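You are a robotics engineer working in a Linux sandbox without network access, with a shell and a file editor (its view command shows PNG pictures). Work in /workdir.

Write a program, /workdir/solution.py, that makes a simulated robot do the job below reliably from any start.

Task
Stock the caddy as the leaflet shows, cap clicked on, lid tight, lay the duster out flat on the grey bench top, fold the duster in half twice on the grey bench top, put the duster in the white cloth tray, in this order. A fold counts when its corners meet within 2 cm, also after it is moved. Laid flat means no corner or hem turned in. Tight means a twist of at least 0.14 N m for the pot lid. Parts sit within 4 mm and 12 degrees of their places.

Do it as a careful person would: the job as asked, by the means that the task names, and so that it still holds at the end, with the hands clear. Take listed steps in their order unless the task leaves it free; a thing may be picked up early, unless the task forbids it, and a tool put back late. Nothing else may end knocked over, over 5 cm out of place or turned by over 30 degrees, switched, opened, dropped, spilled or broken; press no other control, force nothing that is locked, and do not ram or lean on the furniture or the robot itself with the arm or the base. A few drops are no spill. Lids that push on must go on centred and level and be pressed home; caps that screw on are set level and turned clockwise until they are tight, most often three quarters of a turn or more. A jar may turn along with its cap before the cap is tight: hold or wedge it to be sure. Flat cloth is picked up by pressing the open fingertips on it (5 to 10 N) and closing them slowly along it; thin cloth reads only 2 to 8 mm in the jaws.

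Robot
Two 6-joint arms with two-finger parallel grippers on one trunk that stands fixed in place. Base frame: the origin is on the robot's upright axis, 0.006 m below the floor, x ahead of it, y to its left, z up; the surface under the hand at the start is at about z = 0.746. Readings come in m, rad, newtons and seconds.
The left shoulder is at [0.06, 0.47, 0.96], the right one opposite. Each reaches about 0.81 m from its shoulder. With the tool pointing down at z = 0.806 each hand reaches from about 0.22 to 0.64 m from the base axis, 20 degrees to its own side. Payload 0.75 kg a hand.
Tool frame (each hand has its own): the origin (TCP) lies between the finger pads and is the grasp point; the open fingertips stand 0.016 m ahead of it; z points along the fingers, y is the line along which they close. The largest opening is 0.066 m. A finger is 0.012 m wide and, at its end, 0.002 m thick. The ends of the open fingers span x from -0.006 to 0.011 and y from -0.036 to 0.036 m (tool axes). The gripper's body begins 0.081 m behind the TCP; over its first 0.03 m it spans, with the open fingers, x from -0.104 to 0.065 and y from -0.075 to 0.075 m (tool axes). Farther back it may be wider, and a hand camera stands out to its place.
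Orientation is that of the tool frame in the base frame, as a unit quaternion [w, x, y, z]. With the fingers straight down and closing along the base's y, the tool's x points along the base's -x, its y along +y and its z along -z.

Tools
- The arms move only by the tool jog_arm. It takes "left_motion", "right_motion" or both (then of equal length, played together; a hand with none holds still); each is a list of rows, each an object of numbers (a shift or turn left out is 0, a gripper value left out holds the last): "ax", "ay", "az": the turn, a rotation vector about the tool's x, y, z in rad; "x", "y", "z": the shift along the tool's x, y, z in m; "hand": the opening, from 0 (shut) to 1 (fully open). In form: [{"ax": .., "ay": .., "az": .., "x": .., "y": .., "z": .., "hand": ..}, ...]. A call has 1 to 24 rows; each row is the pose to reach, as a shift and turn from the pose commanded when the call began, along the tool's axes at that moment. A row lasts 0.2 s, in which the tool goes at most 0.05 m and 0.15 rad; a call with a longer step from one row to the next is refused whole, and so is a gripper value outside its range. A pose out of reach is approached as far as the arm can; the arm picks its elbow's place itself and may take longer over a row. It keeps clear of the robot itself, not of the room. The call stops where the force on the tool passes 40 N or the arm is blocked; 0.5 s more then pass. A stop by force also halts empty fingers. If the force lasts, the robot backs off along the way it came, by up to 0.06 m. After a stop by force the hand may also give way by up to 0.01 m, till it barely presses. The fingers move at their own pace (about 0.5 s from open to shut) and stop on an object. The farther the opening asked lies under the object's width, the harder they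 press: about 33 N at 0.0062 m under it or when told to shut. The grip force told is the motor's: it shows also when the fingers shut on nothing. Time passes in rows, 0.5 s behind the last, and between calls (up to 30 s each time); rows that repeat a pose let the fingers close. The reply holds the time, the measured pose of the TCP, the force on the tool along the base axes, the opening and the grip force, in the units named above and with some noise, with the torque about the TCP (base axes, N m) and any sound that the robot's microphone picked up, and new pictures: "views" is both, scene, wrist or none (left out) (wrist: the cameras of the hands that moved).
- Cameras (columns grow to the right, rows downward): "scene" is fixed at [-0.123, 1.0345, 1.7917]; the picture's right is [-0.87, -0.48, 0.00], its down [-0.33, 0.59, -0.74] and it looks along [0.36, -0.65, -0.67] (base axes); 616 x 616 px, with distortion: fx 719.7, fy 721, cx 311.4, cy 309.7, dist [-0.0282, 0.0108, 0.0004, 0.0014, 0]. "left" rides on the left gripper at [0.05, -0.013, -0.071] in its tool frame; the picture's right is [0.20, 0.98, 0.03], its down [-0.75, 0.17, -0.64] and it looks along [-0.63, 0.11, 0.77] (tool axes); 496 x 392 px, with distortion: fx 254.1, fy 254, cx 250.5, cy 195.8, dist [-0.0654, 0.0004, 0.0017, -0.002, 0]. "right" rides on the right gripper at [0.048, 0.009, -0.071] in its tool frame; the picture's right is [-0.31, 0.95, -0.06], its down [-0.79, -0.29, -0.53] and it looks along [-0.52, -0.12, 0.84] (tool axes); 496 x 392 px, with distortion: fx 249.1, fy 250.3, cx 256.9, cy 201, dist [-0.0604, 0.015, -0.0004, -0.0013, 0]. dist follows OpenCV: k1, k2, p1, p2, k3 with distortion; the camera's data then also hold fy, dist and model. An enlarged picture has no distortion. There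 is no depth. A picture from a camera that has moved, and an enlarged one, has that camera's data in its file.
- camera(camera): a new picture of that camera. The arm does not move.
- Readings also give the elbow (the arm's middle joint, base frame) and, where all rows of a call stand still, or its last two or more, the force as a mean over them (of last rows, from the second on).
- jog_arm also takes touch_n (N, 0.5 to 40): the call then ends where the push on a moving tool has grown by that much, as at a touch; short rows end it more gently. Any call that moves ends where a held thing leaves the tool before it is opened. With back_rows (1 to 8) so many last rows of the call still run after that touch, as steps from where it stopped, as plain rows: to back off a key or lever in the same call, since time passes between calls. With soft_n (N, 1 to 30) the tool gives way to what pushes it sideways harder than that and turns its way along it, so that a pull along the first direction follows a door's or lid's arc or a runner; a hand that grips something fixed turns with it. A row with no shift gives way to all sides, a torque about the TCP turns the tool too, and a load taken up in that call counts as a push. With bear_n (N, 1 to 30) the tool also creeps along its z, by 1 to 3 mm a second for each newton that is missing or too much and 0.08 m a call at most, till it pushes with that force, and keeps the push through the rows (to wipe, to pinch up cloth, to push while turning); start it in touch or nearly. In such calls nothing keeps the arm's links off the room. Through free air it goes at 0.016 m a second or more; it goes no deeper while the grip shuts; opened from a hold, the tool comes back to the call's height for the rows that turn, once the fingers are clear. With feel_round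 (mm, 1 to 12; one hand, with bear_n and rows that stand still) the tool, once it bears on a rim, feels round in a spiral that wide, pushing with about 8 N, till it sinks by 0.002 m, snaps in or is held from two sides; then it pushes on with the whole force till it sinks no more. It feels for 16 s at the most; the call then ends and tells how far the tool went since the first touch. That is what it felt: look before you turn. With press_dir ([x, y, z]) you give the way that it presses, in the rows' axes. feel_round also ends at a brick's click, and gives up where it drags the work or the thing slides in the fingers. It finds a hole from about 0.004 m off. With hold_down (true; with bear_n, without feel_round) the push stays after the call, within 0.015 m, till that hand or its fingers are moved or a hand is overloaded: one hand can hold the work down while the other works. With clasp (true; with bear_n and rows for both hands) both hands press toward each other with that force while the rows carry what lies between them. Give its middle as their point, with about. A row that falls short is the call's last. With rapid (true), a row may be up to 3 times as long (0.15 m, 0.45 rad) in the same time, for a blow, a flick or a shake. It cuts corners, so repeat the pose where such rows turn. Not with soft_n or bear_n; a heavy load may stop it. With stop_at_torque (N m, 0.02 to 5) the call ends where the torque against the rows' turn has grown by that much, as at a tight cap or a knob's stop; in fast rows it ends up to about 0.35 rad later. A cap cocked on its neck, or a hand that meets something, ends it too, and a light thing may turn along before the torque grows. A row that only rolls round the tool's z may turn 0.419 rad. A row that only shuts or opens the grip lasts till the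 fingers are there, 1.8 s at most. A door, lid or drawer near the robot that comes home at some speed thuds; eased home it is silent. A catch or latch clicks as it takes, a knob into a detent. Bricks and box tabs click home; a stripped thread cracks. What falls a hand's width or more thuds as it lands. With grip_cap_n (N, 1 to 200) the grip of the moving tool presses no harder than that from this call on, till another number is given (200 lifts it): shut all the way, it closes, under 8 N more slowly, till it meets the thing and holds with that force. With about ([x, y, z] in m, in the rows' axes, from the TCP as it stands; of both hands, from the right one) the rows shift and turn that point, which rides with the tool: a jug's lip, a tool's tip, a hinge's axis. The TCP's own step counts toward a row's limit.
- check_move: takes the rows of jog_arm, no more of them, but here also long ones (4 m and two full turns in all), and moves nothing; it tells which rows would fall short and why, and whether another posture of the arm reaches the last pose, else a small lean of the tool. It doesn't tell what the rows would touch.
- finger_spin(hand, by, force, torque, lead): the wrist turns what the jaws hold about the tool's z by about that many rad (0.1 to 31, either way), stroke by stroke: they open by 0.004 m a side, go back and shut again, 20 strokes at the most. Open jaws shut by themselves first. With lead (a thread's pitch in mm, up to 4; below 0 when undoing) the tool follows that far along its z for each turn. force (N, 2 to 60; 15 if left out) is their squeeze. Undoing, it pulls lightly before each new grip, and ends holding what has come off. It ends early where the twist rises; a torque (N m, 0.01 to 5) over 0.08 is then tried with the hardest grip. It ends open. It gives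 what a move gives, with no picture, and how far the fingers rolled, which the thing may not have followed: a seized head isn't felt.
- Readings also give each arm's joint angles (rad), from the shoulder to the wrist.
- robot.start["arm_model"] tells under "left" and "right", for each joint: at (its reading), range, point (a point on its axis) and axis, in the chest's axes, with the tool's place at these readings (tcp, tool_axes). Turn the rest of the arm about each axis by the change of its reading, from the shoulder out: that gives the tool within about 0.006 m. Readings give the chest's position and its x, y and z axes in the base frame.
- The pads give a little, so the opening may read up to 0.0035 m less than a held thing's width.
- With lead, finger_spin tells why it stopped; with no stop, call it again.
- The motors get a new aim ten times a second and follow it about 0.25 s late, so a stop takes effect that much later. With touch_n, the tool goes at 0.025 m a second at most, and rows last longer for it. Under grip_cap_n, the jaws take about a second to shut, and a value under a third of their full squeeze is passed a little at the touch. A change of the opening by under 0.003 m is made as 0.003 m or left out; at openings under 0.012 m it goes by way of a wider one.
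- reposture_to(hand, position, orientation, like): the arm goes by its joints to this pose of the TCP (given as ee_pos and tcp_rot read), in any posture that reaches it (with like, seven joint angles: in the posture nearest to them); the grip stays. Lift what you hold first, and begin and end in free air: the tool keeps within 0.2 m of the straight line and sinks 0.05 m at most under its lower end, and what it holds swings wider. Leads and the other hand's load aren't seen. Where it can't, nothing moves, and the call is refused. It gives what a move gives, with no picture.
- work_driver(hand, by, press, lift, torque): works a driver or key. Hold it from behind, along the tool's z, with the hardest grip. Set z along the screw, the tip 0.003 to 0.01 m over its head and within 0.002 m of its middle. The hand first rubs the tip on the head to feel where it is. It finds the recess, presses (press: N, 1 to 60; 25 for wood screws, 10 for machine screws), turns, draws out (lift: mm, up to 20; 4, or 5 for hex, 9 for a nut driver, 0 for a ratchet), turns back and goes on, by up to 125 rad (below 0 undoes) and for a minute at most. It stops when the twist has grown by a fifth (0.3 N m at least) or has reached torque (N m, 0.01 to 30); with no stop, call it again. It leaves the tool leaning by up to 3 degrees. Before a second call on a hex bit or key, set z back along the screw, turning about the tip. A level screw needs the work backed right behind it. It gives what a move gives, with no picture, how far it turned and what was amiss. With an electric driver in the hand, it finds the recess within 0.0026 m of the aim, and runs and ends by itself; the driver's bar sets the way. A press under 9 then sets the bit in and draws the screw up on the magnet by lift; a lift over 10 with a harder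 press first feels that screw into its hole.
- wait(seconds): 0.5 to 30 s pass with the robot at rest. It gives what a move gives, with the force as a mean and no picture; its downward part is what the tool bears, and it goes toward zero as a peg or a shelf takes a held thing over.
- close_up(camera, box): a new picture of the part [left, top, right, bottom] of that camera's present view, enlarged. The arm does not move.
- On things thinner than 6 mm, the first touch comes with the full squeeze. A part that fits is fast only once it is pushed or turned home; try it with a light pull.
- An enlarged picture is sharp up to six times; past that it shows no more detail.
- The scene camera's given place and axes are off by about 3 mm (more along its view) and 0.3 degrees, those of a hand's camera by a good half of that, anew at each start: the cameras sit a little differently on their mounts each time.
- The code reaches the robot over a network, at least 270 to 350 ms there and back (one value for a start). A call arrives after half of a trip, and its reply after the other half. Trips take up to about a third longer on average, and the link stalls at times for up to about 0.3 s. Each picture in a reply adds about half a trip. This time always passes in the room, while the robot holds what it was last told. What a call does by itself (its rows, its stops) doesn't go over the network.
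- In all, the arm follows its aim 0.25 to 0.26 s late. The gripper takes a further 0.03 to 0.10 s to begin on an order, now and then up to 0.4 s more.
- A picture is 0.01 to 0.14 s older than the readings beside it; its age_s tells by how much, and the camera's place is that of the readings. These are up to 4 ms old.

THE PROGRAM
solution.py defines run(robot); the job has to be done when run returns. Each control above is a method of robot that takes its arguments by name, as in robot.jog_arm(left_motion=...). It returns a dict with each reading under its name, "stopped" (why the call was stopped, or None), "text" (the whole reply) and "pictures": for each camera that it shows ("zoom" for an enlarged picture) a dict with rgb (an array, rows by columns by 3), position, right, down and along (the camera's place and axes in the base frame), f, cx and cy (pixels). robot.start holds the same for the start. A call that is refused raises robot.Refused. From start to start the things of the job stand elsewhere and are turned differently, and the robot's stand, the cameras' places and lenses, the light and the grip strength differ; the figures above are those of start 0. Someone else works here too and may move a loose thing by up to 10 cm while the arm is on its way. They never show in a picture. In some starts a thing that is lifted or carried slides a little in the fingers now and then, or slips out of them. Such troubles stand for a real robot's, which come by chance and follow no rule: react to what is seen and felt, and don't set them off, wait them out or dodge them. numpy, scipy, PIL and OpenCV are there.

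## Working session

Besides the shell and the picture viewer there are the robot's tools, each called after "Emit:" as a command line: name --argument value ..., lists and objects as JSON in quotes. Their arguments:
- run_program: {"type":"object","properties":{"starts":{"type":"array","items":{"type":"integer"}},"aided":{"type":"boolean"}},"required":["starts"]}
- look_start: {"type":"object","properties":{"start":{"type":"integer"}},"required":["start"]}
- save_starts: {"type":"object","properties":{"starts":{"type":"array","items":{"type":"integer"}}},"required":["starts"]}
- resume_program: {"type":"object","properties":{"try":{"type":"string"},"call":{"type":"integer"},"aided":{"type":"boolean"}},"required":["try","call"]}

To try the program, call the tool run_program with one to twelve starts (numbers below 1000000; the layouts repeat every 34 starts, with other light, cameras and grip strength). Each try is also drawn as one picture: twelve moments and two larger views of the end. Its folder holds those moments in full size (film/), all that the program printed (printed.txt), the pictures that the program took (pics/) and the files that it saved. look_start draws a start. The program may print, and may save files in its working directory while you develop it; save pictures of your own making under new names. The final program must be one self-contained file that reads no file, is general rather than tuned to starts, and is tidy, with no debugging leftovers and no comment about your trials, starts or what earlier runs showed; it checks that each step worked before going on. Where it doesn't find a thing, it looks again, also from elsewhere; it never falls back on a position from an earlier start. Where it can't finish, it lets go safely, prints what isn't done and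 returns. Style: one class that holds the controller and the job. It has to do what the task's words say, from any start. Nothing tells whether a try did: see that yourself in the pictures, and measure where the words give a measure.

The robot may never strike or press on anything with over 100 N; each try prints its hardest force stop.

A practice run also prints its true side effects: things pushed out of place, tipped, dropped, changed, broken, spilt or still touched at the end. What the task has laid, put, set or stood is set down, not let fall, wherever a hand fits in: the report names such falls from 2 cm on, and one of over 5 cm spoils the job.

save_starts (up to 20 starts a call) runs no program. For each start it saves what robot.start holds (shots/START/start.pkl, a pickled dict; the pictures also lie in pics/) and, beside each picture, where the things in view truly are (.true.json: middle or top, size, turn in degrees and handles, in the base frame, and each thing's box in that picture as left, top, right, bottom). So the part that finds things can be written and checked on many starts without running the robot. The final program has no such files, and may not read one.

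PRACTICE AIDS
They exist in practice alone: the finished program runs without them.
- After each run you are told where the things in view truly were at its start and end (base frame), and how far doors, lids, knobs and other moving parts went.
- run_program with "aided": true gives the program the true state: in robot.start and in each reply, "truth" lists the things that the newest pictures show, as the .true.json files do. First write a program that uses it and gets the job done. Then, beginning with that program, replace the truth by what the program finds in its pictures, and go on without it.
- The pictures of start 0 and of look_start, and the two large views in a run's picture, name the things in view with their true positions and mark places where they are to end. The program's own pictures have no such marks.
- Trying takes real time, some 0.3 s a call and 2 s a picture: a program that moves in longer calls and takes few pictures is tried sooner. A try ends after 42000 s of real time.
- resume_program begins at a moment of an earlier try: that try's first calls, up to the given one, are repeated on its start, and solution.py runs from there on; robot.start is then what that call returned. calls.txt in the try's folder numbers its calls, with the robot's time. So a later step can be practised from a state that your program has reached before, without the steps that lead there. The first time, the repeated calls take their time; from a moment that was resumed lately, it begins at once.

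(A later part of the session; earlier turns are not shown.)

```bash
cd /workdir && cat src/30_control.py src/35_plan.py src/90_job.py dev/harness.py; cat tmp/x5.py tmp/y3.py tmp/g.sh
```

```text
class Job:
    """The controller of both arms and the job that they do."""

    def __init__(self, robot):
        self.robot = robot
        self.now = dict(robot.start)
        pictures = robot.start["pictures"]
        self.wide = dict(pictures)
        self.grey = {kind: np.full(3, 155.0) for kind in itertools.product(pictures, (False, True))}
        self.scene_frame = camera_pose(pictures["scene"])
        self.q = {hand: self.read_joints(hand) for hand in HANDS}
        self.aim = {hand: self.q[hand] - GRAVITY_LAG for hand in HANDS}
        self.going = {hand: np.zeros(6) for hand in HANDS}
        self.sag = {hand: GRAVITY_LAG for hand in HANDS}
        self.stand = {hand: np.eye(4) for hand in HANDS}
        self.zero = {hand: np.zeros(6) for hand in HANDS}
        self.mount = {hand: inverse(self.tool(hand)) @ camera_pose(pictures[hand]) for hand in HANDS}
        self.told_mount = dict(self.mount)
        self.level = BENCH_HEIGHT
        self.bench = None
        self.place = {}
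        self.seated = []
        self.held = {hand: None for hand in HANDS}
        self.lost = {}
        self.mishaps = 0
        self.lid_turn = 0.0
        self.stocker = "left"
        self.site = None
        self.hem = None
        self.folds = 0

    # ------------------------------------------------------------ readings

    def call(self, control, **arguments):
        reply = getattr(self.robot, control)(**arguments)
        self.now.update(reply)
        for hand in HANDS:
            if hand + "_ee_pos" in reply:
                self.q[hand] = self.read_joints(hand)
        return reply

    def read_joints(self, hand):
        """The joint readings, sharpened by the tool's position, which is told more finely."""
        q = np.array(self.now[hand + "_joint angles"])[JOINTS]
        rates = joint_rates(hand, q)[3:]
        miss = np.array(self.now[hand + "_ee_pos"]) - forward(hand, q)[:3, 3]
        return q + rates.T @ np.linalg.solve(rates @ rates.T + 0.1 * np.eye(3), miss)

    @staticmethod
    def sharpen(hand, q, tool):
        """The joint readings near q that give this reading of the tool's pose."""
        weights = np.repeat([0.3, 1.0], 3)
        here = inverse(forward(hand, q))
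        rates = np.array([six_of(here @ forward(hand, q + 1e-5 * step)) for step in np.eye(6)]) * weights / 1e-5
        return q + np.linalg.solve(rates @ rates.T + 1e-4 * np.eye(6), rates @ (six_of(here @ tool) * weights))

    def tool(self, hand, q=None):
        """Where the tool truly is, now or at these joint readings."""
        return self.stand[hand] @ forward(hand, (self.q[hand] if q is None else q) + self.zero[hand])

    def posture(self, hand, tool):
        """The joint readings at which the tool truly has this pose."""
        return backward(hand, inverse(self.stand[hand]) @ tool) - self.zero[hand]

    def width(self, hand):
        return self.now[hand + "_grip_width"]

    def force(self, hand):
        return np.array(self.now[hand + "_wrist_force"])

    # ------------------------------------------------------------ motion

    def lead(self, hand, path):
        """Aims that run ahead of a joint path by what gravity and friction will hold each joint back."""
        anchor, aims = self.q[hand], []
        for q in path:
            moved = ((q - anchor) * self.going[hand] > 0) | (np.abs(q - anchor) > 0.35 * FRICTION_LAG)
            self.going[hand] = np.where(moved, np.sign(q - anchor), self.going[hand])
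            anchor = np.where(moved, q, anchor)
            aims.append(q - self.sag[hand] + self.going[hand] * FRICTION_LAG)
        return np.array(aims)

    def strain(self, hand, q, force):
        """How far the aims must lie beyond a posture for the fingers to push straight down."""
        return -force * joint_rates(hand, q + self.zero[hand], PADS)[5] / STIFFNESS

    def play(self, aims, widths=None, **options):
        """Send joint aims for one or both arms as rows; gives the last reply."""
        aims = {hand: np.clip(path, JOINT_LOW - JOINT_SPARE, JOINT_HIGH + JOINT_SPARE) for hand, path in aims.items()}
        count = max(len(path) for path in aims.values())
        frames = {hand: [forward(hand, q) for q in [self.aim[hand], *path] + [path[-1]] * (count - len(path))]
                  for hand, path in aims.items()}
        rows = {hand: [] for hand in aims}
        for i in range(count):
            steps = [six_of(inverse(path[i]) @ path[i + 1]) for path in frames.values()]
            pieces = int(max(max(length(step[:3]) / 0.148, length(step[3:]) / 0.049) for step in steps)) + 1
            for hand, path in frames.items():
                opening = (widths or {}).get(hand)
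                opening = opening if opening is None else np.broadcast_to(opening, count)[i]
                rows[hand] += [(between(path[i], path[i + 1], (k + 1) / pieces), opening) for k in range(pieces)]
        origin = {hand: path[0] for hand, path in frames.items()}
        total = len(next(iter(rows.values())))
        for chunk in np.array_split(np.arange(total), -(-total // 24)):
            motions = {}
            for hand in aims:
                motions[hand + "_motion"] = [self.row(inverse(origin[hand]) @ rows[hand][i][0], rows[hand][i][1])
                                             for i in chunk]
                origin[hand] = rows[hand][chunk[-1]][0]
            reply = self.call("jog_arm", **motions, **options)
            reply["whole"] = not reply["stopped"] and "out of reach" not in reply["text"]
            if not reply["whole"]:
                break
        for hand, path in aims.items():
            self.aim[hand] = np.array(path[-1])
            if not reply["whole"]:
                self.aim[hand], self.sag[hand], self.going[hand] = self.q[hand], GRAVITY_LAG, np.zeros(6)
        return reply

    @staticmethod
    def row(step, opening=None):
        row = dict(zip(("ax", "ay", "az", "x", "y", "z"), map(float, six_of(step))))
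        if opening is not None:
            row["hand"] = float(np.clip(opening / OPENING, 0, 1))
        return row

    def follow(self, paths, widths=None, touching=False):
        """Move one or both arms along joint paths; in free air, learn how far they sag."""
        if any(q[1] > JOINT_HIGH[1] + 0.1 or q[2] < JOINT_LOW[2] - 0.2 for path in paths.values() for q in path):
            raise RuntimeError("a way leads out of reach")
        reply = self.play({hand: self.lead(hand, path) for hand, path in paths.items()}, widths)
        if reply["stopped"]:
            raise RuntimeError(reply["stopped"])
        if reply["whole"] and not touching:
            for hand in paths:
                sag = self.q[hand] - self.aim[hand] + self.going[hand] * FRICTION_LAG
                self.sag[hand] = sag - 0.5 * np.clip(sag - self.sag[hand], -0.005, 0.005)
                if (np.abs(sag - GRAVITY_LAG) > 0.025 + 2 * GRAVITY_LAG).any():
                    self.note('RESYNC', hand, sag * 1000)  #D
                    self.aim[hand], self.sag[hand] = self.aim[hand] + sag - GRAVITY_LAG, GRAVITY_LAG

    @staticmethod
    def eased(rows):
        """The parts of a way that its rows reach, with a soft start and end."""
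        steps = np.r_[0.5, np.ones(max(0, int(np.ceil(rows - 1.25)))), 0.55, 0.2]
        return np.cumsum(steps) / steps.sum()

    def joint_path(self, hand, start, end, step=0.045):
        frames = [forward(hand, q) for q in np.linspace(start, end, 7)]
        moves = np.array([six_of(inverse(a) @ b) for a, b in zip(frames, frames[1:])])
        rows = max(6 * length(moves[:, :3]).max() / 0.14, 6 * length(moves[:, 3:]).max() / step,
                   np.abs(end - start).max() / 0.25)
        return [start + part * (end - start) for part in self.eased(rows)]

    def straight_path(self, hand, start, end, step=0.02):
        move = six_of(inverse(start) @ end)
        rows = max(length(move[:3]) / 0.12, length(move[3:]) / step)
        return [self.posture(hand, between(start, end, part)) for part in self.eased(rows)]

    def slide(self, hand, goal, step=0.02, width=None, touching=False):
        self.follow({hand: self.straight_path(hand, self.tool(hand), goal, step)}, {hand: width}, touching)

    def approach(self, hand, goal, gaps, way=-UP):
        """Near a pose by stages, so that the arm learns its lag without turning back."""
        for gap in gaps:
            self.slide(hand, shifted(goal, -gap * way), 0.012)
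            miss = goal[:3, 3] - gap * way - self.tool(hand)[:3, 3]
            if length(miss) > 0.018 or (miss @ way > 0.005 and -self.force(hand) @ way > 8):
                raise RuntimeError("something is in the hand's way")

    def set_jaws(self, hand, width):
        return self.play({hand: [self.aim[hand]]}, {hand: width})

    def stir(self, hand, radius):
        """Swing the fingertips once round by the wrist alone."""
        tool = forward(hand, self.aim[hand])
        wrist = carry(tool, -HAND_LENGTH * UP)
        swings = radius / (HAND_LENGTH + 0.03) * heading(np.arange(10) * 0.7 + 900 * radius)
        self.play({hand: [backward(hand, hinge(turn(way), wrist) @ tool) for way in swings] + [self.aim[hand]]})

    def push(self, hand, force):
        """Push straight down for a moment; gives what was heard."""
        aim, strain = self.aim[hand], self.strain(hand, self.q[hand], force)
        parts = np.r_[np.linspace(0, 1, int(force / 3) + 2)[1:], 1, 1, 0.5, 0]
        return self.play({hand: aim + np.outer(parts, strain)})["text"]


    # ------------------------------------------------------------ keeping clear

    def clearance(self, hand, q, width=OPENING, skip=(), load=None):
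        """How near an arm and its load come to the robot's platform, the bench and the things on it."""
        tool = self.tool(hand, q)
        points = carry(tool, hand_points(width))
        told = np.vstack([points, carry(forward(hand, q), hand_points(width))])
        platform = np.maximum(told[:, 0] - PLATFORM_EDGE, told[:, 2] - PLATFORM_TOP).min()
        load = load or self.held[hand]
        if load:
            points = np.vstack([points, carry(tool @ load[1], body_points(load[0]))])
            skip = (*skip, load[0])
        forearm = self.arm_spine(hand, q)[8:14]
        girth = np.r_[np.zeros(len(points)), np.full(len(forearm), 0.04)]
        points = np.vstack([points, forearm[:, :3]])
        gaps = [distance_to(name, frame, points) for name, frame in self.place.items() if name not in skip]
        if "bench" not in skip:
            gaps.append(points[:, 2] - self.level)
        return min((np.min(gaps, 0) - girth).min(), platform)

    def arm_gap(self, postures):
        left, right = (self.arm_spine(hand, postures[hand]) for hand in HANDS)
        return (length(left[:, None, :3] - right[:, :3]) - left[:, 3:] - right[:, 3]).min()

    def route(self, hand, goal):
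        """A joint path to a posture: straight if that is clear, else by way of raised ones."""
        start = self.q[hand]
        wanted = min(0.04, 0.8 * self.clearance(hand, start), 0.8 * self.clearance(hand, goal))

        def raised(q, height, drawn):
            tool = self.tool(hand, q)
            back = unit(flat(SHOULDER[hand] - tool[:3, 3])) * drawn
            lifted = shifted(tool, max(0.0, self.level + height - tool[2, 3]) * UP + back)
            return np.clip(self.posture(hand, lifted), JOINT_LOW, JOINT_HIGH)

        detours = [[]] + [[raised(start, height, 0.0), raised((start + goal) / 2, height, drawn),
                           raised(goal, height, 0.0)] for drawn in (0.0, 0.12) for height in (0.2, 0.28, 0.36)]
        options = []
        for detour in detours:
            stops = [start, *detour, goal]
            path = [q for a, b in zip(stops, stops[1:]) if np.abs(a - b).max() > 0.003
                    for q in self.joint_path(hand, a, b)] or [goal]
            options.append((min(self.clearance(hand, q) for q in path), path))
            if options[-1][0] >= wanted:
                break
        return max(options, key=lambda option: option[0])[1]

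    def make_room(self, hand, postures, watch=None):
        """Take the other arm away if it is near these postures or hides the points to watch."""
        other = OTHER[hand]
        near = min(self.arm_gap({hand: q, other: self.q[other]}) for q in postures) < 0.04
        if near or (watch is not None and self.hidden(other, self.q[other], watch) > 0):
            spines = np.vstack([self.arm_spine(hand, q)[:, :3] for q in postures])
            self.follow({other: self.route(other, self.resting_posture(other, watch, spines))})

    def travel(self, hand, goal, width=None):
        path = self.route(hand, goal)
        self.make_room(hand, path)
        self.follow({hand: path}, {hand: width})

    def park(self, points, right=None):
        """Take both arms out of the scene camera's way to some points; the right one may be told where to."""
        goals = {hand: self.resting_posture(hand, points) for hand in HANDS}
        if right is not None and not self.hidden("right", right, points):
            goals["right"] = right
        paths = {hand: self.route(hand, q) for hand, q in goals.items() if np.abs(q - self.q[hand]).max() > 0.05}
        if paths:
            self.follow(paths, {hand: OPENING for hand in paths if not self.held[hand]})

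    def within_reach(self, hand, rotation, tips, level_jaws=False):
        """The pose with the fingertips at a place, leaned outward as far as the arm needs it."""
        tool = pose(rotation, tips - rotation @ TIPS)
        axis = np.cross(unit(flat(tips - SHOULDER[hand])), UP)
        if level_jaws:
            axis = rotation[:, 1] * np.sign(rotation[:, 1] @ axis)

        def strained(lean):
            q = self.posture(hand, hinge(turn(axis * lean), tips) @ tool)
            return q[1] > JOINT_HIGH[1] - 0.02 or q[2] < 0.68 or q[4] > 1.85

        lean = 0.0
        if strained(lean):
            for step in 0.6 * 0.5 ** np.arange(9):
                lean += step * strained(lean + step)
        return hinge(turn(axis * lean), tips) @ tool

    # ------------------------------------------------------------ the job

    def recover(self):
        """After a mishap: note what the hands have lost, and raise them."""
        self.call("wait", seconds=1.0)
        laden = {hand: self.tips(hand) for hand in HANDS if self.site is not None and self.holds_cloth(hand)}
        if laden:
            self.sweep([{hand: shifted(tips, min(0.0, self.level + 0.03 - tips[2, 3]) * UP) for hand, tips in laden.items()}])
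        for hand in HANDS:
            if self.held[hand] and not self.holds(hand, self.held[hand][0]):
                self.lost[self.held[hand][0]] = flat(self.load_pose(hand)[:3, 3]) + self.level * UP
                self.held[hand] = None
            if not self.held[hand]:
                self.set_jaws(hand, self.width(hand) + 0.012)
            tool = self.tool(hand)
            tips = carry(tool, TIPS)
            if tips[2] < self.level + 0.15:
                self.slide(hand, self.within_reach(hand, tool[:3, :3], flat(tips) + (self.level + 0.17) * UP))
        if "caddy" in self.lost:
            self.refind_caddy()
            del self.lost["caddy"]

    def achieve(self, step, *arguments, tries=8):
        """Do a step, again if something goes wrong."""
        for self.mishaps in range(tries):
            try:
                if self.mishaps:
                    self.recover()
                return step(*arguments)
            except (RuntimeError, self.robot.Refused) as error:
                self.note('FAILED', step.__name__, arguments, error)  #D
                trouble = error
        raise RuntimeError(trouble)

    def prepare(self):
        """Find the things and calibrate the arms."""
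        self.find_caddy()
        self.find_bench()
        self.survey(STANDING, self.bench[:3, 3], 1)
        for hand in (OTHER[self.stocker], self.stocker):
            self.travel(OTHER[hand], self.resting_posture(OTHER[hand], away_from=self.caddy_corners() + 0.2 * UP))
            if not self.calibrate(hand):
                raise RuntimeError(f"the {hand} hand's camera doesn't see the caddy")
        if self.refind_caddy() > 0.004:
            raise RuntimeError("the caddy was moved")
        missing = [name for name in STANDING if name not in self.place]
        if missing:
            self.survey(missing, self.place["caddy"][:3, 3] / 2 + self.bench[:3, 3] / 2 - 0.1 * EX, 8)

    def locate(self, name):
        """Find a thing whose place is not known."""
        near = self.lost.get(name, self.bench[:3, 3])
        if name in BARS:
            if name not in self.lost and "rest" not in self.place:
                self.locate("rest")
            near = self.lost.pop(name, None)
            self.find_bars([bar for bar in BARS if bar not in self.seated],
                           self.place["rest"][:3, 3] if near is None else near)
        else:
            self.survey([name], near)
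        if name not in self.place:
            raise RuntimeError(f"the {name} was not found")

    def stock(self, name):
        hand, helper = self.stocker, OTHER[self.stocker]
        for _ in range(8):
            if name in self.seated:
                return self.check_seat(hand, name)
            if self.held[hand]:
                self.fit_in(hand)
            elif self.held[helper]:
                (self.hand_over if name in BARS else self.put_aside)(helper)
            elif name in self.place:
                (self.fetch_bar if name in BARS else self.fetch)(name)
            else:
                self.locate(name)
        raise RuntimeError(f"the {name} is not in its place")
import pickle, time, os, traceback
np.set_printoptions(suppress=True, linewidth=220, precision=2)
TRUE = dict(caddy='care caddy', can='spray can', pot='grease pot', oil='oil bottle', brush='wire brush', rod='brass rod', stone='polishing stone', cap='can cap', lid='pot lid', duster='duster', tray='white cloth tray', rest='tool rest', bench='grey bench top', leaflet='leaflet')
V = {}
class Dev(Job):
    def __init__(self, robot, state=None):
        self.log = []; self.n = 0; self.truth = {t['name']: t for t in robot.start.get('truth', [])}; self.t0 = time.time()
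        if state is None: Job.__init__(self, robot)
        else:
            self.__dict__.update(pickle.load(open(state, 'rb'))); self.robot = robot; self.now.update(robot.start); self.__dict__.setdefault('going', {h: np.zeros(6) for h in HANDS}); self.__dict__.setdefault('lost', {}); self.__dict__.setdefault('folds', 0); self.stocker = 'left'; self.__dict__.setdefault('mishaps', 0); self.__dict__.setdefault('lid_turn', 0); self.__dict__.setdefault('caddy_home', self.place['caddy']); self.grey = {(c, z): self.grey.get((c, z), self.grey.get(c)).copy() for c in self.wide for z in (False, True)}
    def call(self, control, **k):
        t = time.time(); aim = {h: self.aim[h].copy() for h in HANDS}
        r = Job.call(self, control, **k); self.n += 1
        self.truth.update({t['name']: t for t in r.get('truth', [])})
        e = dict(n=self.n, control=control, args=k, reply={a: b for a, b in r.items() if a != 'pictures'}, real=time.time() - t, aim=aim, tool={h: self.tool(h) for h in HANDS}, q=dict(self.q))
        if 'camera' in k: e['frame'] = self.camera_frame(k['camera']); e['grey'] = self.grey[k['camera'], control == 'close_up'].copy()
        self.log.append(e)
        extra = [l for l in r['text'].split('\n') if not l.startswith(('time', 'left_', 'right_', 'chest', 'left joints', 'right joints', 'stops so far', 'stopped in')) and 'stops so far' not in l and 'of its own' not in l and l.strip() not in ('', 'taken')]
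        if extra or r['stopped']: self.note('   >>', control, r['stopped'], '|', ' / '.join(extra))
        return r
    def note(self, *a):
        with open('notes.txt', 'a') as f: print(f"[{self.n} {self.now.get('time')}]", *[round(float(x), 4) if isinstance(x, (float, np.floating)) else x for x in a], file=f)
    def mark(self, name):
        d = {k: v for k, v in self.__dict__.items() if k not in ('robot', 'log', 't0')}; d['now'] = {k: v for k, v in self.now.items() if k != 'pictures'}
        pickle.dump(d, open(f'state_{self.n}_{name}.pkl', 'wb')); self.note('MARK', name, 'real', round(time.time() - self.t0), 'cpu', round(time.process_time()))
    def true(self, name):
        t = self.truth.get(TRUE[name]) or self.truth.get('cloth tray' if name == 'tray' else '')
        return t
    def adopt_truth(self, names=('can','pot','oil','cap','lid','tray','rest','leaflet')):
        c = self.true('caddy'); self.off = self.place['caddy'][:3, 3] - (np.array(c['centre']) - [0, 0, .015])
        for n in names:
            t = self.truth.get('cloth tray') if n == 'tray' else self.true(n)
            if t is None: continue
            p = np.array(t['centre']) + self.off; p[2] = self.level; R = about_z(np.radians(t.get('yaw', 0)))
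            if n == 'leaflet': p = p - R @ [0, .085, 0]
            self.place[n] = pose(R, p)
    def to_true(self):
        c = self.caddy0; return pose(about_z(np.radians(c[0]['yaw'])), np.array(c[0]['centre']) - [0, 0, .015]) @ inverse(c[1])
    def miss(self, name, frame):
        if not hasattr(self, 'caddy0'): self.caddy0 = (self.true('caddy'), self.place['caddy'])
        t = self.truth.get('cloth tray') if name == 'tray' else self.true(name)
        if not t or not self.caddy0[0]: return ''
        c = np.array(t['centre']); mine = carry(self.to_true(), self.extent(name, frame).mean(0))
        return 'vs truth', ((mine - c) * 1000).round(1).tolist(), t.get('yaw'), t.get('tilt')
    def draw(self, view, outline, frame, tag):
        im = (view['image'] * 150).clip(0, 255).astype(np.uint8)[..., ::-1].copy()
        for o, f in zip(*((outline, frame) if isinstance(outline, list) else ([outline], [frame]))):
            for e in o(carry(inverse(f), view['eye'])):
                for p in project(view, carry(f, e[0])): cv2.circle(im, tuple(int(v) for v in np.clip(p, -9, 9999) + .5), 1, (255, 0, 255), -1)
        cv2.imwrite(f'fit_{self.n:03d}_{len(os.listdir(".")):03d}_{tag}.jpg', im)
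    def cloth_note(self, view, rim, tag='cloth'):
        d = self.true('duster'); c = np.r_[(rim.min(0) + rim.max(0))[:2] / 2, self.level]; H = .26; cell = .0013
        g = level_grid(c, H, cell)[::-1, ::-1].transpose(1, 0, 2); im = (sample(view['image'], project(view, g)) * 150).clip(0, 255).astype(np.uint8)[..., ::-1].copy()
        P = lambda p: (int((H - p[1] + c[1]) / cell + .5), int((H - p[0] + c[0]) / cell + .5))
        for p in rim[::4]: im[min(P(p)[1], len(im) - 1), min(P(p)[0], len(im) - 1)] = (255, 0, 255)
        for t, b, a, s in rim_corners(rim): cv2.putText(im, f'{s:.1f}', P(t - .012 * (a + b)), 0, .35, (255, 255, 255))
        box = rim_box(rim); own = []
        if d:
            own = carry(inverse(self.to_true()), np.array(d['own_corners']))
            for i, p in enumerate(own): cv2.circle(im, P(p), 2, (255, 0, 0), -1); cv2.putText(im, str(i), P(p), 0, .4, (255, 0, 0))
            own = ((own - self.level * UP) * 1000).round().astype(int).tolist()
        cv2.putText(im, f'{os.getcwd()[-11:]} {self.n} {d and d.get("lies_open")}', (3, 14), 0, .45, (255, 255, 255))
        cv2.imwrite(f'fit_{self.n:03d}_{tag}.jpg', im)
        self.note(tag, 'area', round(ring_area(rim) / .0972, 3), 'sides', (length(np.roll(box, -1, 0) - box) * 1000).round(), 'dent', round(1000 * length(even_ring(box)[:, None] - rim).min(1).max()), '|', d and (d.get('lies_open'), round(1000 * (d['top_z'] - self.caddy0[0]['centre'][2] + .015))), own, own and d['lies_open'] < .6 and ('GAP', [int(length(np.array(own[a]) - own[b])) for a, b in ((0, 3), (1, 2), (0, 1), (2, 3), (0, 2), (1, 3))]) or '')
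    def own(self):
        d = self.true('duster')
        return d and ((carry(inverse(self.to_true()), np.array(d['own_corners'])) - self.level * UP) * 1000).round().astype(int).tolist()
    def snap(self, tag, p, s=(.11, .11, .04)):
        if V.get('snap', 1): self.look('scene', p + box_corners(s)); self.note('   SNAP', tag, self.own(), [self.width(h) for h in HANDS], [int((self.tips(h)[2, 3] - self.level) * 1e3) for h in HANDS])
    def peek(self, h, *a):
        p, q = (carry(self.tool(k), hand_points(round(self.width(k), 3))) for k in HANDS)
        if V.get('snap', 1): self.look(h)
        self.note('   SNAP' if V.get('snap', 1) else '   peek', h, self.own(), self.width(h), round(length(p[:, None] - q).min() * 1000), self.force(h), *a)
    def done(self): pickle.dump(self.log, open('log.pkl', 'wb'))
def find_state(robot):
    import glob
    if not robot.start.get('time'): return None
    best = []
    for f in glob.glob('/workdir/runs/*/state_*.pkl'):
        if not any(k in f for k in globals().get('MARKS', ('stocked',))): continue
        now = pickle.load(open(f, 'rb'))['now']
        best.append((abs(now['time'] - robot.start['time']) * .002 + sum(length(np.array(now[h + '_ee_pos']) - robot.start[h + '_ee_pos']) for h in HANDS), -os.path.getmtime(f), f))
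    open('notes.txt', 'a').write(f'STATE {min(best)}\n')
    return min(best)[2]
def run(robot):
    job = Dev(robot, globals().get('STATE') or find_state(robot))
    try: experiment(job)
    except Exception: job.note(traceback.format_exc()); print(traceback.format_exc()[-600:])
    finally: job.done()
def next_variant():
    L = open('/workdir/tmp/queue.txt').read().strip().split('\n'); open('/workdir/tmp/queue.txt', 'w').write('\n'.join(L[1:] + L[:1]))
    open('notes.txt', 'a').write('VARIANT ' + L[0] + '\n'); return eval('dict(' + L[0] + ')')
def at_call(j, run, n):
    j.n = n
    for h in HANDS: j.q[h] = j.read_joints(h)
    j.aim = [e for e in pickle.load(open(f'/workdir/runs/{run}/log.pkl', 'rb')) if e['n'] == n + 1][0]['aim']
STATE='/workdir/runs/076_start17/state_500_turned.pkl'
def experiment(j):
    j.folds=1
    j.achieve(j.fold_duster,tries=1);j.mark('folded');j.achieve(j.put_away,tries=1);j.mark('end')
def experiment(j):
    if not j.seated:
        j.achieve(j.prepare,tries=3);j.mark('cal')
        for n in SEATS:
            j.achieve(j.stock,n,tries=6)
            if n=='lid': j.achieve(j.tighten_lid,tries=2);j.mark('tight')
        j.park(j.caddy_corners());j.mark('stocked')
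    if j.site is None: j.achieve(j.find_tray,tries=2);j.achieve(j.clear_site,tries=2);j.mark('site')
    j.achieve(j.fold_duster,tries=3);j.mark('folded');j.achieve(j.put_away,tries=2);j.mark('end')
#!/bin/bash
# g.sh RUN... : notes and SNAP pictures
A=""; for r in "$@"; do d=$(basename runs/${r}*); grep -v 'MARK\| aim ' runs/$d/notes.txt | cut -c1-220; N=$(grep ' SNAP \| cloth ' runs/$d/notes.txt | tail -n +2 | sed 's/^\[\([0-9]*\) [0-9.]*\] cloth.*/f\1/; s/^\[\([0-9]*\).*/\1/' | tr '\n' ','); A="$A $d:${N%,}"; done; python tmp/show.py ${C:-4} ${W:-400} $A
```

```bash
cd /workdir && cut -c1-260 runs/083*/notes.txt | grep -v MARK; tail -n 22 runs/083*/calls.txt | cut -c1-120; ls runs/083*/; sed -n 1,80p src/10_head.py
```

```text
[504 980.8] cloth area 0.494 sides [357. 134. 355. 135.] dent 4 | (0.51, 17) [[599, 63, 5], [248, 69, 6], [246, 78, 0], [601, 71, 1]] ('GAP', [9, 11, 351, 355, 353, 353])
[504 980.8] folding place 0.0411 [0.43 0.  ] 0.0
[507 991.9] aim left [-0.12  0.91] 1.0
[508 991.9] aim right [ 0.54 -0.08] 1.0
[516 1011.1]    SNAP left [[579, 69, 5], [249, 66, 3], [266, 76, 0], [581, 78, 1]] 0.0265 2 [-2.2  6.6  5.5] 0.0036
[521 1020.1]    SNAP left [[587, 69, 5], [241, 50, 23], [235, 58, 14], [589, 78, 1]] 0.0025 128 [ 0.6 -2.4  5.7]
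[526 1034.2]    SNAP right [[584, 64, 5], [241, 51, 23], [235, 58, 15], [586, 72, 1]] 0.0036 83 [1.  2.6 5.3] 0.0
[528 1039.3] cloth track [0.45] [ 38.73 -14.94  -4.02] [[581, 64, 5], [429, 60, 187], [426, 58, 194], [583, 72, 1]]
[530 1044.4]    SNAP right [[580, 65, 6], [578, 63, 21], [586, 58, 22], [583, 72, 1]] 0.0032 81 [-3.1 -1.6  3. ]
[533 1049.5]    SNAP left [[591, 41, 6], [579, 65, 21], [586, 61, 19], [595, 46, 1]] 0.0025 168 [-3.2  2.8  3.6]
[539 1064.6] cloth area 0.259 sides [187. 160. 165. 136.] dent 26 | (0.28, 21) [[592, 41, 6], [582, 69, 0], [589, 68, 8], [595, 46, 1]] ('GAP', [7, 10, 30, 23, 27, 26])
[539 1064.6] Traceback (most recent call last):
  File "solution.py", line 2674, in run
    try: experiment(job)
         ~~~~~~~~~~^^^^^
  File "solution.py", line 2688, in experiment
    j.achieve(j.fold_duster,tries=1);j.mark('folded');j.achieve(j.put_away,tries=1);j.mark('end')
    ~~~~~~~~~^^^^^^^^^^^^^^^^^^^^^^^
  File "solution.py", line 2538, in achieve
    return step(*arguments)
  File "solution.py", line 2398, in fold_duster
    if self.folds: raise KeyError('bad fold')  #D
                   ^^^^^^^^^^^^^^^^^^^^^^^^^^
KeyError: 'bad fold'

518 1016.2 s jog_arm
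519 1017.9 s jog_arm
520 1020.1 s jog_arm
521 1020.4 s camera
522 1024.2 s jog_arm
523 1028.0 s jog_arm
524 1032.0 s jog_arm
525 1034.2 s jog_arm
526 1034.5 s camera
527 1039.3 s jog_arm
528 1039.6 s close_up
529 1044.4 s jog_arm
530 1044.7 s camera
531 1046.5 s jog_arm
532 1049.5 s jog_arm
533 1049.8 s camera
534 1051.6 s jog_arm
535 1054.8 s jog_arm
536 1059.8 s jog_arm
537 1064.6 s jog_arm
538 1064.9 s close_up
539 1065.4 s camera
calls.txt
film
film.png
fit_504_cloth.jpg
fit_507_008_aim.jpg
fit_508_009_aim.jpg
fit_528_010_cloth.jpg
fit_539_cloth.jpg
log.pkl
notes.txt
pics
printed.txt
solution.py
state_504_seen.pkl
state_504_turned.pkl
state_539_seen.pkl
"""Stock the mould care caddy, then spread, fold and put away the duster.

All lengths are in metres and all poses are 4 x 4 matrices.  The work frame is
the base frame as the scene camera sees it; both arms are calibrated into it by
looking at the caddy, whose shape is known.
"""
import functools
import itertools

import cv2
import numpy as np
from scipy import ndimage
from scipy.optimize import least_squares

EX, EY, UP = np.eye(3)
HANDS = ("left", "right")
OTHER = {"left": "right", "right": "left"}

# The arms.  The left one counts its three rolling joints the other way round.
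SENSE = {"left": -1.0, "right": 1.0}
SHOULDER = {"left": np.array([0.06, 0.47, 0.96]), "right": np.array([0.06, -0.47, 0.96])}
UPPER_ARM, FOREARM, HAND_LENGTH, ELBOW_SET = 0.30586, 0.3, 0.19975, 0.19595
JOINTS = [0, 1, 3, 4, 5, 6]
JOINT_LOW = np.array([-2.2, -1.2, 0.5, -2.85, 0.22, -2.85])
JOINT_HIGH = np.array([2.2, 1.14, 2.72, 2.85, 2.0, 2.85])
JOINT_SPARE = np.array([0.5, 0.075, 0.15, 0.18, 0.15, 0.18])
FRICTION_LAG = np.array([0.0025, 0.012, 0.0075, 0.005, 0.004, 0.0035])
GRAVITY_LAG = np.array([0.0, 0.01, 0.008, 0.0, 0.003, 0.0])
STIFFNESS = np.array([150.0, 265.0, 227.0, 78.0, 37.0, 10.0])
PLATFORM_EDGE, PLATFORM_TOP = 0.172, 0.885
OPENING = 0.066
TIP = 0.016
TIPS = np.array([0.003, 0.0, TIP])
PADS = np.array([0.003, 0.0, 0.01])

# The things.  Each has its origin in the middle of its foot and z along its axis.
BENCH_HEIGHT = 0.74
BENCH_SIZE = (1.18, 0.68)
TRAY_SIZE, TRAY_FLOOR = (0.24, 0.19, 0.025), 0.004
DUSTER_SIZE = np.array([0.272, 0.354, 0.0])
HEM_INSET = 0.03
SIDE_DEPTH = {"left": 0.022, "right": 0.016}
# The duster's rim with no, one and two folds: its least and most length and width, and its deepest dent.
FOLDED = [((0.343, 0.261), (0.374, 0.292), 0.013), ((0.34, 0.124), (0.368, 0.146), 0.018), ((0.164, 0.126), (0.188, 0.152), 0.018)]
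REST_SIZE = (0.08, 0.13, 0.012)
REST_PLATE, REST_RAIL, RAIL_AT = (0.08, 0.13, 0.004), (0.008, 0.13, 0.012), 0.028
LEAFLET_WIDTH = 0.42
LEAFLET_RISE = np.array([0.0, 0.146, 0.267])
CADDY_SIZE = (0.19, 0.096, 0.03)
BOXES = {"caddy": CADDY_SIZE, "tray": TRAY_SIZE, "rest": REST_SIZE, "duster": (0.19, 0.19, 0.055)}
HOLES = {"pot": (0.058, 0.018, 0.023), "oil": (-0.005, 0.018, 0.01485),
         "can": (-0.064, 0.018, 0.01835), "stone": (0.058, -0.031, 0.00935),
         "rod": (-0.005, -0.031, 0.00785), "brush": (-0.064, -0.031, 0.00835)}
RADIUS = {"can": 0.0175, "oil": 0.014, "pot": 0.022, "cap": 0.0175, "lid": 0.0235,
          "brush": 0.007, "rod": 0.006, "stone": 0.006}
HEIGHT = {"can": 0.101, "oil": 0.1, "pot": 0.052, "cap": 0.027, "lid": 0.0125,
          "brush": 0.112, "rod": 0.11, "stone": 0.1}
GRIP_AT = {"can": 0.064, "oil": 0.046, "pot": 0.037, "cap": 0.014, "lid": 0.009,
           "brush": 0.072, "rod": 0.086, "stone": 0.078}
TOW_AT = {"can": 0.054, "lid": 0.006}
LOW_GRIP_AT = {"brush": 0.038, "rod": 0.048, "stone": 0.042}
# The parts in the leaflet's order: their hole, and the heights of their foot when it
# is home, when it meets the rim and when it is clear of what it goes into or onto.
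SEATS = {"can": ("can", 0.007, 0.03, 0.03), "oil": ("oil", 0.007, 0.03, 0.03),
         "pot": ("pot", 0.007, 0.03, 0.03), "cap": ("can", 0.087, 0.094, 0.108),
         "lid": ("pot", 0.0535, 0.059, 0.059), "brush": ("brush", 0.007, 0.03, 0.03),
         "rod": ("rod", 0.007, 0.03, 0.03), "stone": ("stone", 0.007, 0.03, 0.03)}
STANDING = ("leaflet", "duster", "tray", "rest", "lid", "cap", "can", "oil", "pot")
LEANS = (0.0, 0.2, -0.2, 0.35, -0.4, 0.5, 0.65, 0.8, 0.95)
# Coloured bands: radius, from, to, colour, whether the lower and the upper face have it too.
BANDS = {"can": [(0.0176, 0.025, 0.074, "green", False, False), (0.005, 0.101, 0.101, "any", False, True)],
         "oil": [(0.014, 0.001, 0.058, "orange", True, True)],
         "pot": [(0.017, 0.052, 0.052, "yellow", False, True)],
         "cap": [(0.0175, 0.0, 0.0265, "green", True, True)],
         "lid": [(0.0235, 0.0, 0.012, "red", True, True)]}
# The bars: number of sides, length of the sided part, its colour.
BARS = {"brush": (8, 0.08, "red"), "rod": (6, 0.11, "brass"), "stone": (4, 0.1, "slate")}
BRISTLES = [(0.0062, 0.086, 0.112, "brass", False, True)]
# Colours after white balance: hue and its tolerance in degrees, least saturation.
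HUES = {"blue": (216, 26, 0.28), "green": (136, 32, 0.2), "red": (1, 22, 0.33),
```

```bash
cd /workdir && python - <<'E'
from dev.ed import *
sub('src/70_cloth.py','''        self.sweep([self.side_holds(corners, angle) for angle in angles[7:]], 0.014)
        for hand in HANDS[::-1]:
            self.peek(hand)  #D
            stops = [self.side_holds({hand: corners[hand]}, np.pi, *stop) for stop in ((0.0, 0.0), (0.035, 0.01), (0.07, 0.07))]
            self.stroke(stops[0], np.array([0.0, 0.014, 0.02, 0.02]), 0.0, {hand: -SENSE[hand] * stops[0][hand][:3, 1]})
            self.sweep(stops[1:], 0.012, touching=False)
''','''        self.sweep([self.side_holds(corners, angle, 0.0, 0.014 * np.cos(angle) ** 4) for angle in angles[7:]], 0.014)
        for hand, height in (("right", 0.014), ("left", 0.004)):
            self.peek(hand)  #D
            stops = [self.side_holds({hand: corners[hand]}, np.pi, out, height + 0.8 * out) for out in (0.0, 0.03, 0.07)]
            self.sweep(stops[:1], 0.008)
            self.stroke(stops[0], np.array([0.0, 0.014, 0.02, 0.02]), 0.0, {hand: -SENSE[hand] * stops[0][hand][:3, 1]})
            self.peek(hand)  #D
            self.sweep(stops[1:], 0.012, touching=False)
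''')
E
python build.py tmp/x5.py
```

```text
(no output)
```

Emit:
resume_program --try "076_start17" --call 500 --aided true

```text
start 17: the program ran to its end; ended at 1142 s after 80 calls; force stops 0; side effects: none; picture: runs/084_start17/film.png
truly, at the start (base frame, m): care caddy middle [0.447, 0.421, 0.752], turned -176.0 degrees; spray can middle [0.344, 0.3, 0.787], turned -62.0 degrees; grease pot middle [0.417, 0.064, 0.763], turned -90.0 degrees; oil bottle middle [0.582, 0.212, 0.787], turned -16.0 degrees; wire brush middle [0.379, -0.407, 0.75], turned -100.0 degrees; brass rod middle [0.337, -0.397, 0.753], turned -137.0 degrees; polishing stone middle [0.29, -0.384, 0.749], turned -136.0 degrees; can cap middle [0.518, 0.177, 0.75], turned -3.0 degrees; pot lid middle [0.34, -0.014, 0.743], turned 128.0 degrees; duster middle [0.508, -0.099, 0.755], its own corners [[0.42, -0.053, 0.737], [0.438, -0.172, 0.737], [0.585, -0.078, 0.737], [0.544, 0.025, 0.737]], 28% lying open; grey bench top top [0.559, -0.054, 0.737], turned -87.0 degrees; white cloth tray top [0.609, -0.384, 0.741], turned -95.0 degrees; cloth tray middle [0.609, -0.384, 0.749], turned -95.0 degrees; tool rest middle [0.337, -0.456, 0.743], turned -137.0 degrees
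truly, at the end (base frame, m): care caddy middle [0.447, 0.422, 0.752], turned -177.0 degrees; spray can middle [0.511, 0.407, 0.794], turned -41.0 degrees; grease pot middle [0.389, 0.399, 0.77], turned 146.0 degrees; oil bottle middle [0.453, 0.404, 0.794], turned 2.0 degrees; wire brush middle [0.509, 0.456, 0.799], turned -177.0 degrees; brass rod middle [0.45, 0.453, 0.799], turned 21.0 degrees; polishing stone middle [0.386, 0.45, 0.794], turned 93.0 degrees; can cap middle [0.511, 0.407, 0.838], turned 19.0 degrees; pot lid middle [0.389, 0.399, 0.793], turned -70.0 degrees; duster middle [0.599, -0.372, 0.745], its own corners [[0.548, -0.285, 0.745], [0.547, -0.279, 0.744], [0.531, -0.293, 0.75], [0.544, -0.282, 0.742]], 27% lying open; grey bench top top [0.559, -0.054, 0.737], turned -87.0 degrees; white cloth tray top [0.609, -0.384, 0.741], turned -95.0 degrees; cloth tray middle [0.609, -0.384, 0.749], turned -95.0 degrees; tool rest middle [0.337, -0.456, 0.743], turned -137.0 degrees
```

```bash
cd /workdir && tmp/g.sh 084
```

```text
[504 980.8] cloth area 0.494 sides [357. 134. 355. 135.] dent 4 | (0.51, 17) [[599, 63, 5], [248, 69, 6], [246, 78, 0], [601, 71, 1]] ('GAP', [9, 11, 351, 355, 353, 353])
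[504 980.8] folding place 0.0411 [0.43 0.  ] 0.0
[516 1011.6]    SNAP left [[580, 69, 5], [248, 65, 5], [266, 75, 0], [582, 77, 1]] 0.0265 2 [-3.7 11.6  9.5] 0.0034
[521 1020.1]    SNAP left [[588, 69, 5], [241, 51, 23], [234, 56, 14], [589, 78, 1]] 0.0025 128 [ 0.2 -2.3  4.8]
[526 1034.1]    SNAP right [[584, 63, 5], [241, 51, 23], [234, 56, 14], [585, 71, 1]] 0.0053 82 [0.7 1.6 6. ] 0.0
[528 1039.2] cloth track [0.43] [ 20.54 -14.97  -1.82] [[582, 63, 5], [428, 61, 188], [418, 57, 196], [584, 71, 1]]
[530 1044.1]    SNAP right [[582, 63, 5], [582, 63, 37], [591, 51, 42], [584, 71, 1]] 0.0044 83 [-3.3 -2.1  2.1]
[533 1047.6]    SNAP right [[580, 65, 5], [583, 63, 37], [592, 52, 39], [584, 71, 1]] 0.0204 77 [ 0.7  0.  -3.4]
[535 1050.9]    SNAP left [[580, 65, 5], [583, 63, 37], [592, 52, 39], [584, 71, 1]] 0.0023 163 [-4.5  1.8  2.1]
[538 1054.4]    SNAP left [[580, 65, 6], [578, 69, 15], [589, 61, 26], [584, 71, 1]] 0.0197 155 [ 0.1  0.2 -3.1]
[543 1067.5] cloth area 0.253 sides [175. 141. 181. 138.] dent 15 | (0.26, 19) [[580, 65, 4], [586, 72, 1], [594, 69, 9], [584, 71, 0]] ('GAP', [8, 11, 9, 13, 15, 2])
[546 1072.2] tray 0.7923 ('vs truth', [5.6, -0.7, 0.5], -95.0, 0) 84.9701
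[549 1078.2] cloth area 0.253 sides [174. 140. 182. 140.] dent 15 | (0.26, 19) [[580, 65, 4], [586, 72, 1], [594, 69, 9], [584, 71, 0]] ('GAP', [8, 11, 9, 13, 15, 2])
[558 1096.7] cloth area 0.249 sides [172. 141. 180. 136.] dent 10 | (0.26, 18) [[363, 18, 4], [359, 27, 1], [362, 34, 8], [358, 22, 0]] ('GAP', [7, 10, 10, 14, 16, 5])
[567 1114.1] cloth area 0.252 sides [173. 139. 182. 140.] dent 16 | (0.26, 18) [[314, -46, 4], [304, -43, 0], [300, -37, 8], [308, -47, 0]] ('GAP', [7, 10, 11, 15, 17, 5])
[567 1114.1] tow -0.0177 [array([ 0.45, -0.09]), array([ 0.54, -0.21]), array([ 0.63, -0.32]), array([ 0.6 , -0.45])] lean 0.14
[573 1126.2] pinch right 0.056 3.0 0.0084 [ 0.1 -0.7 -2. ] [-1.13 -1.23  1.77] [455.33 -91.67] lean 0.1719
[574 1126.2]    SNAP gripped [[313, -34, 4], [304, -30, 0], [303, -40, 7], [307, -35, 1]] [0.0659, 0.0084] [318, 6]
[580 1141.4] cloth area 0.252 sides [181. 136. 171. 148.] dent 17 | (0.27, 23) [[542, -285, 8], [541, -279, 7], [525, -293, 13], [538, -282, 5]] ('GAP', [5, 22, 6, 18, 19, 4])
[580 1141.4] in tray -0.0101
```

View /workdir/tmp/o.png

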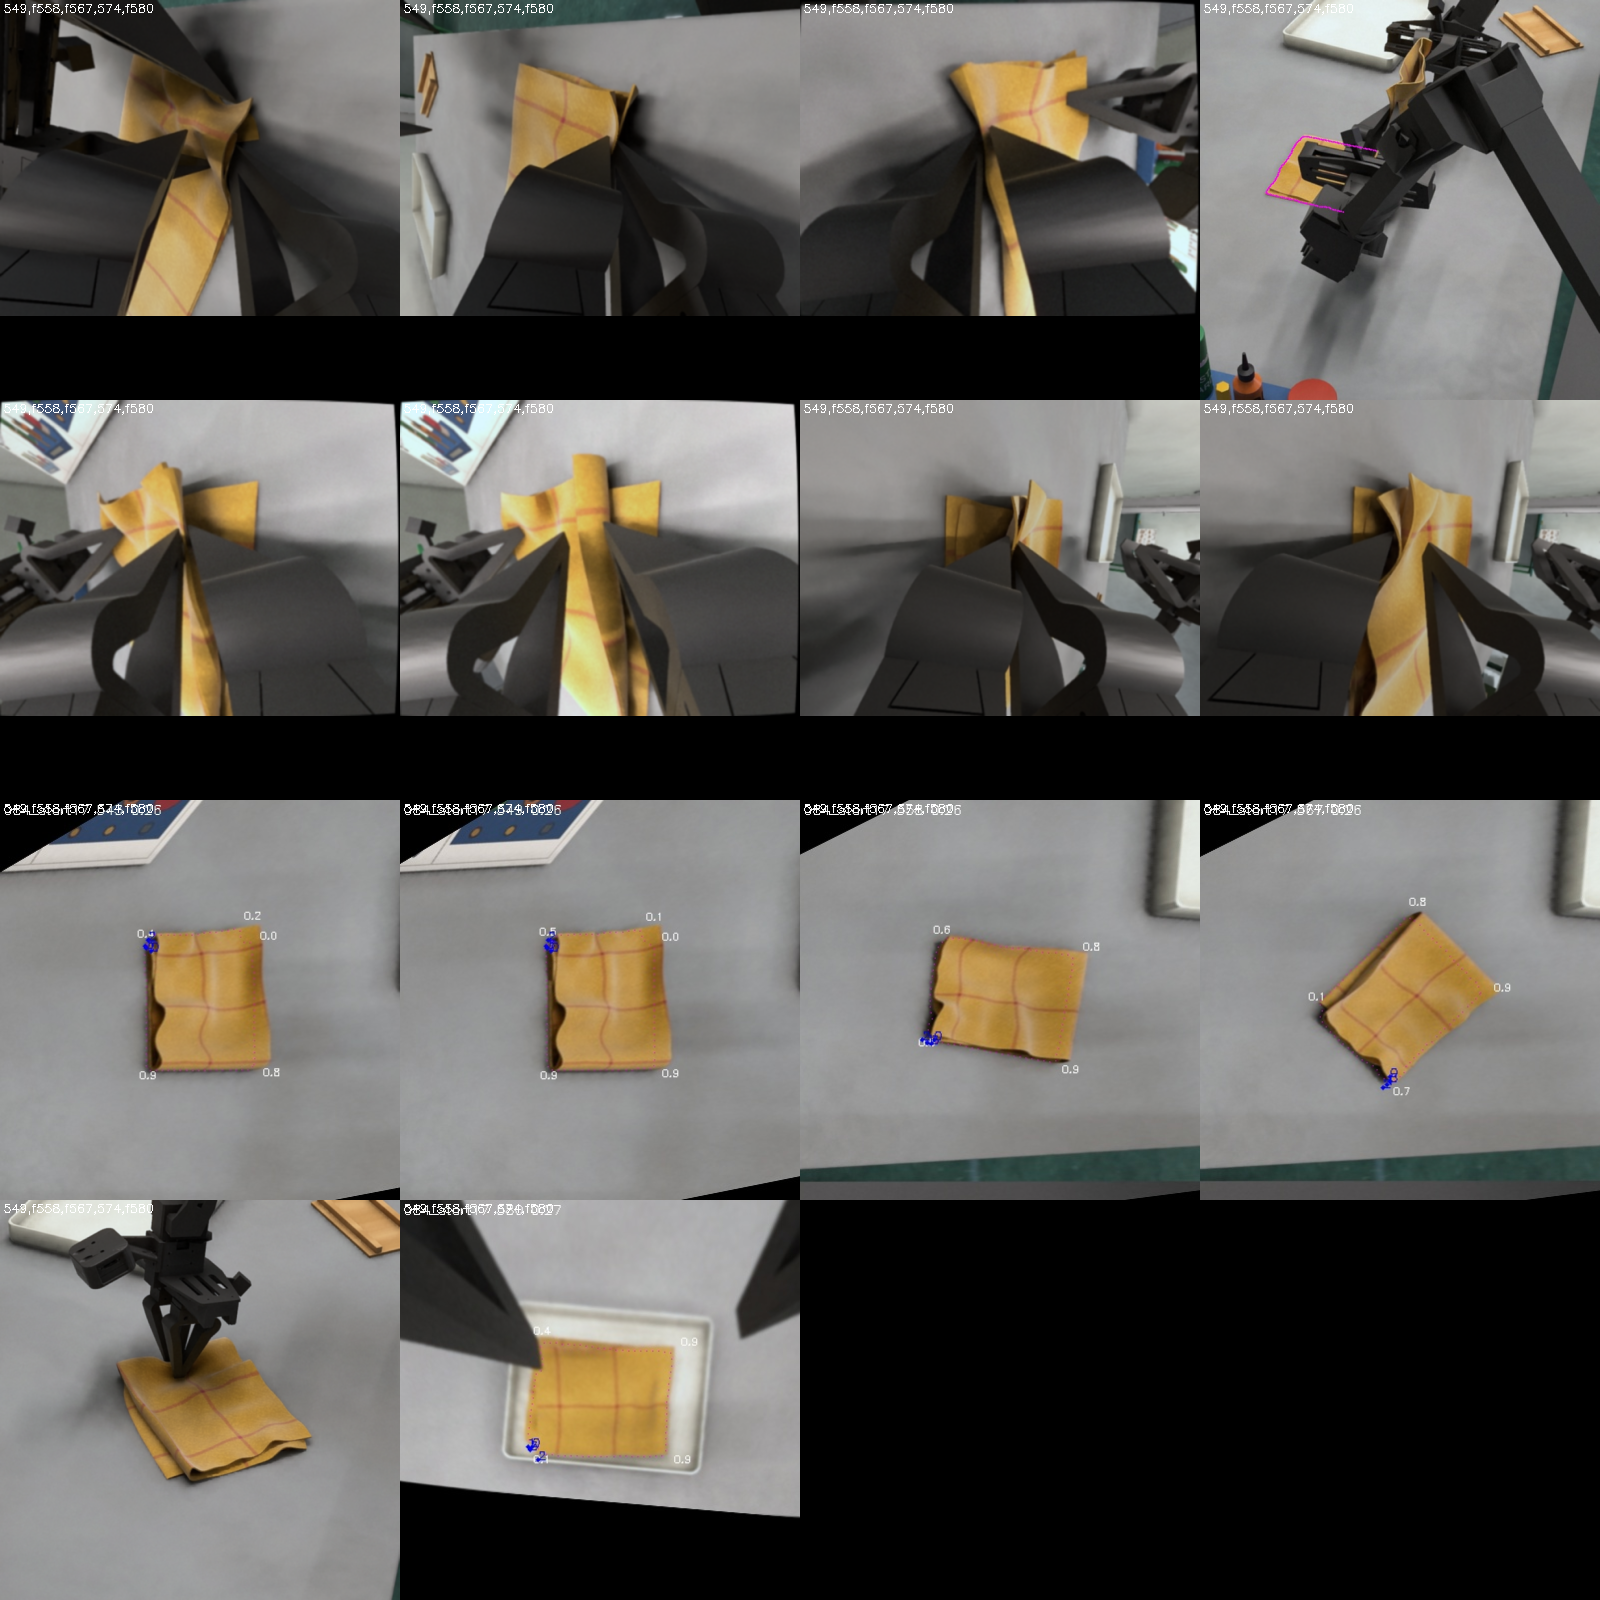

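```bash
cd /workdir && python - <<'E'
from dev.ed import *
sub('src/70_cloth.py','''            self.peek(hand)  #D
            self.sweep(stops[1:]''','''            self.sweep(stops[1:]''')
sub('src/70_cloth.py','pose(np.eye(3), [0.003, 0.002, 0]) @ inverse(frame)','pose(np.eye(3), [-0.002, 0.001, 0]) @ inverse(frame)')
sub('src/70_cloth.py','[0, 0, 0.05, 0.02, 0.015, 0], (0.04','[0, 0, 0.02, 0.02, 0.015, 0], (0.04')
E
cp -r src src_bak_084; python build.py tmp/y3.py
```

```text
(no output)
```

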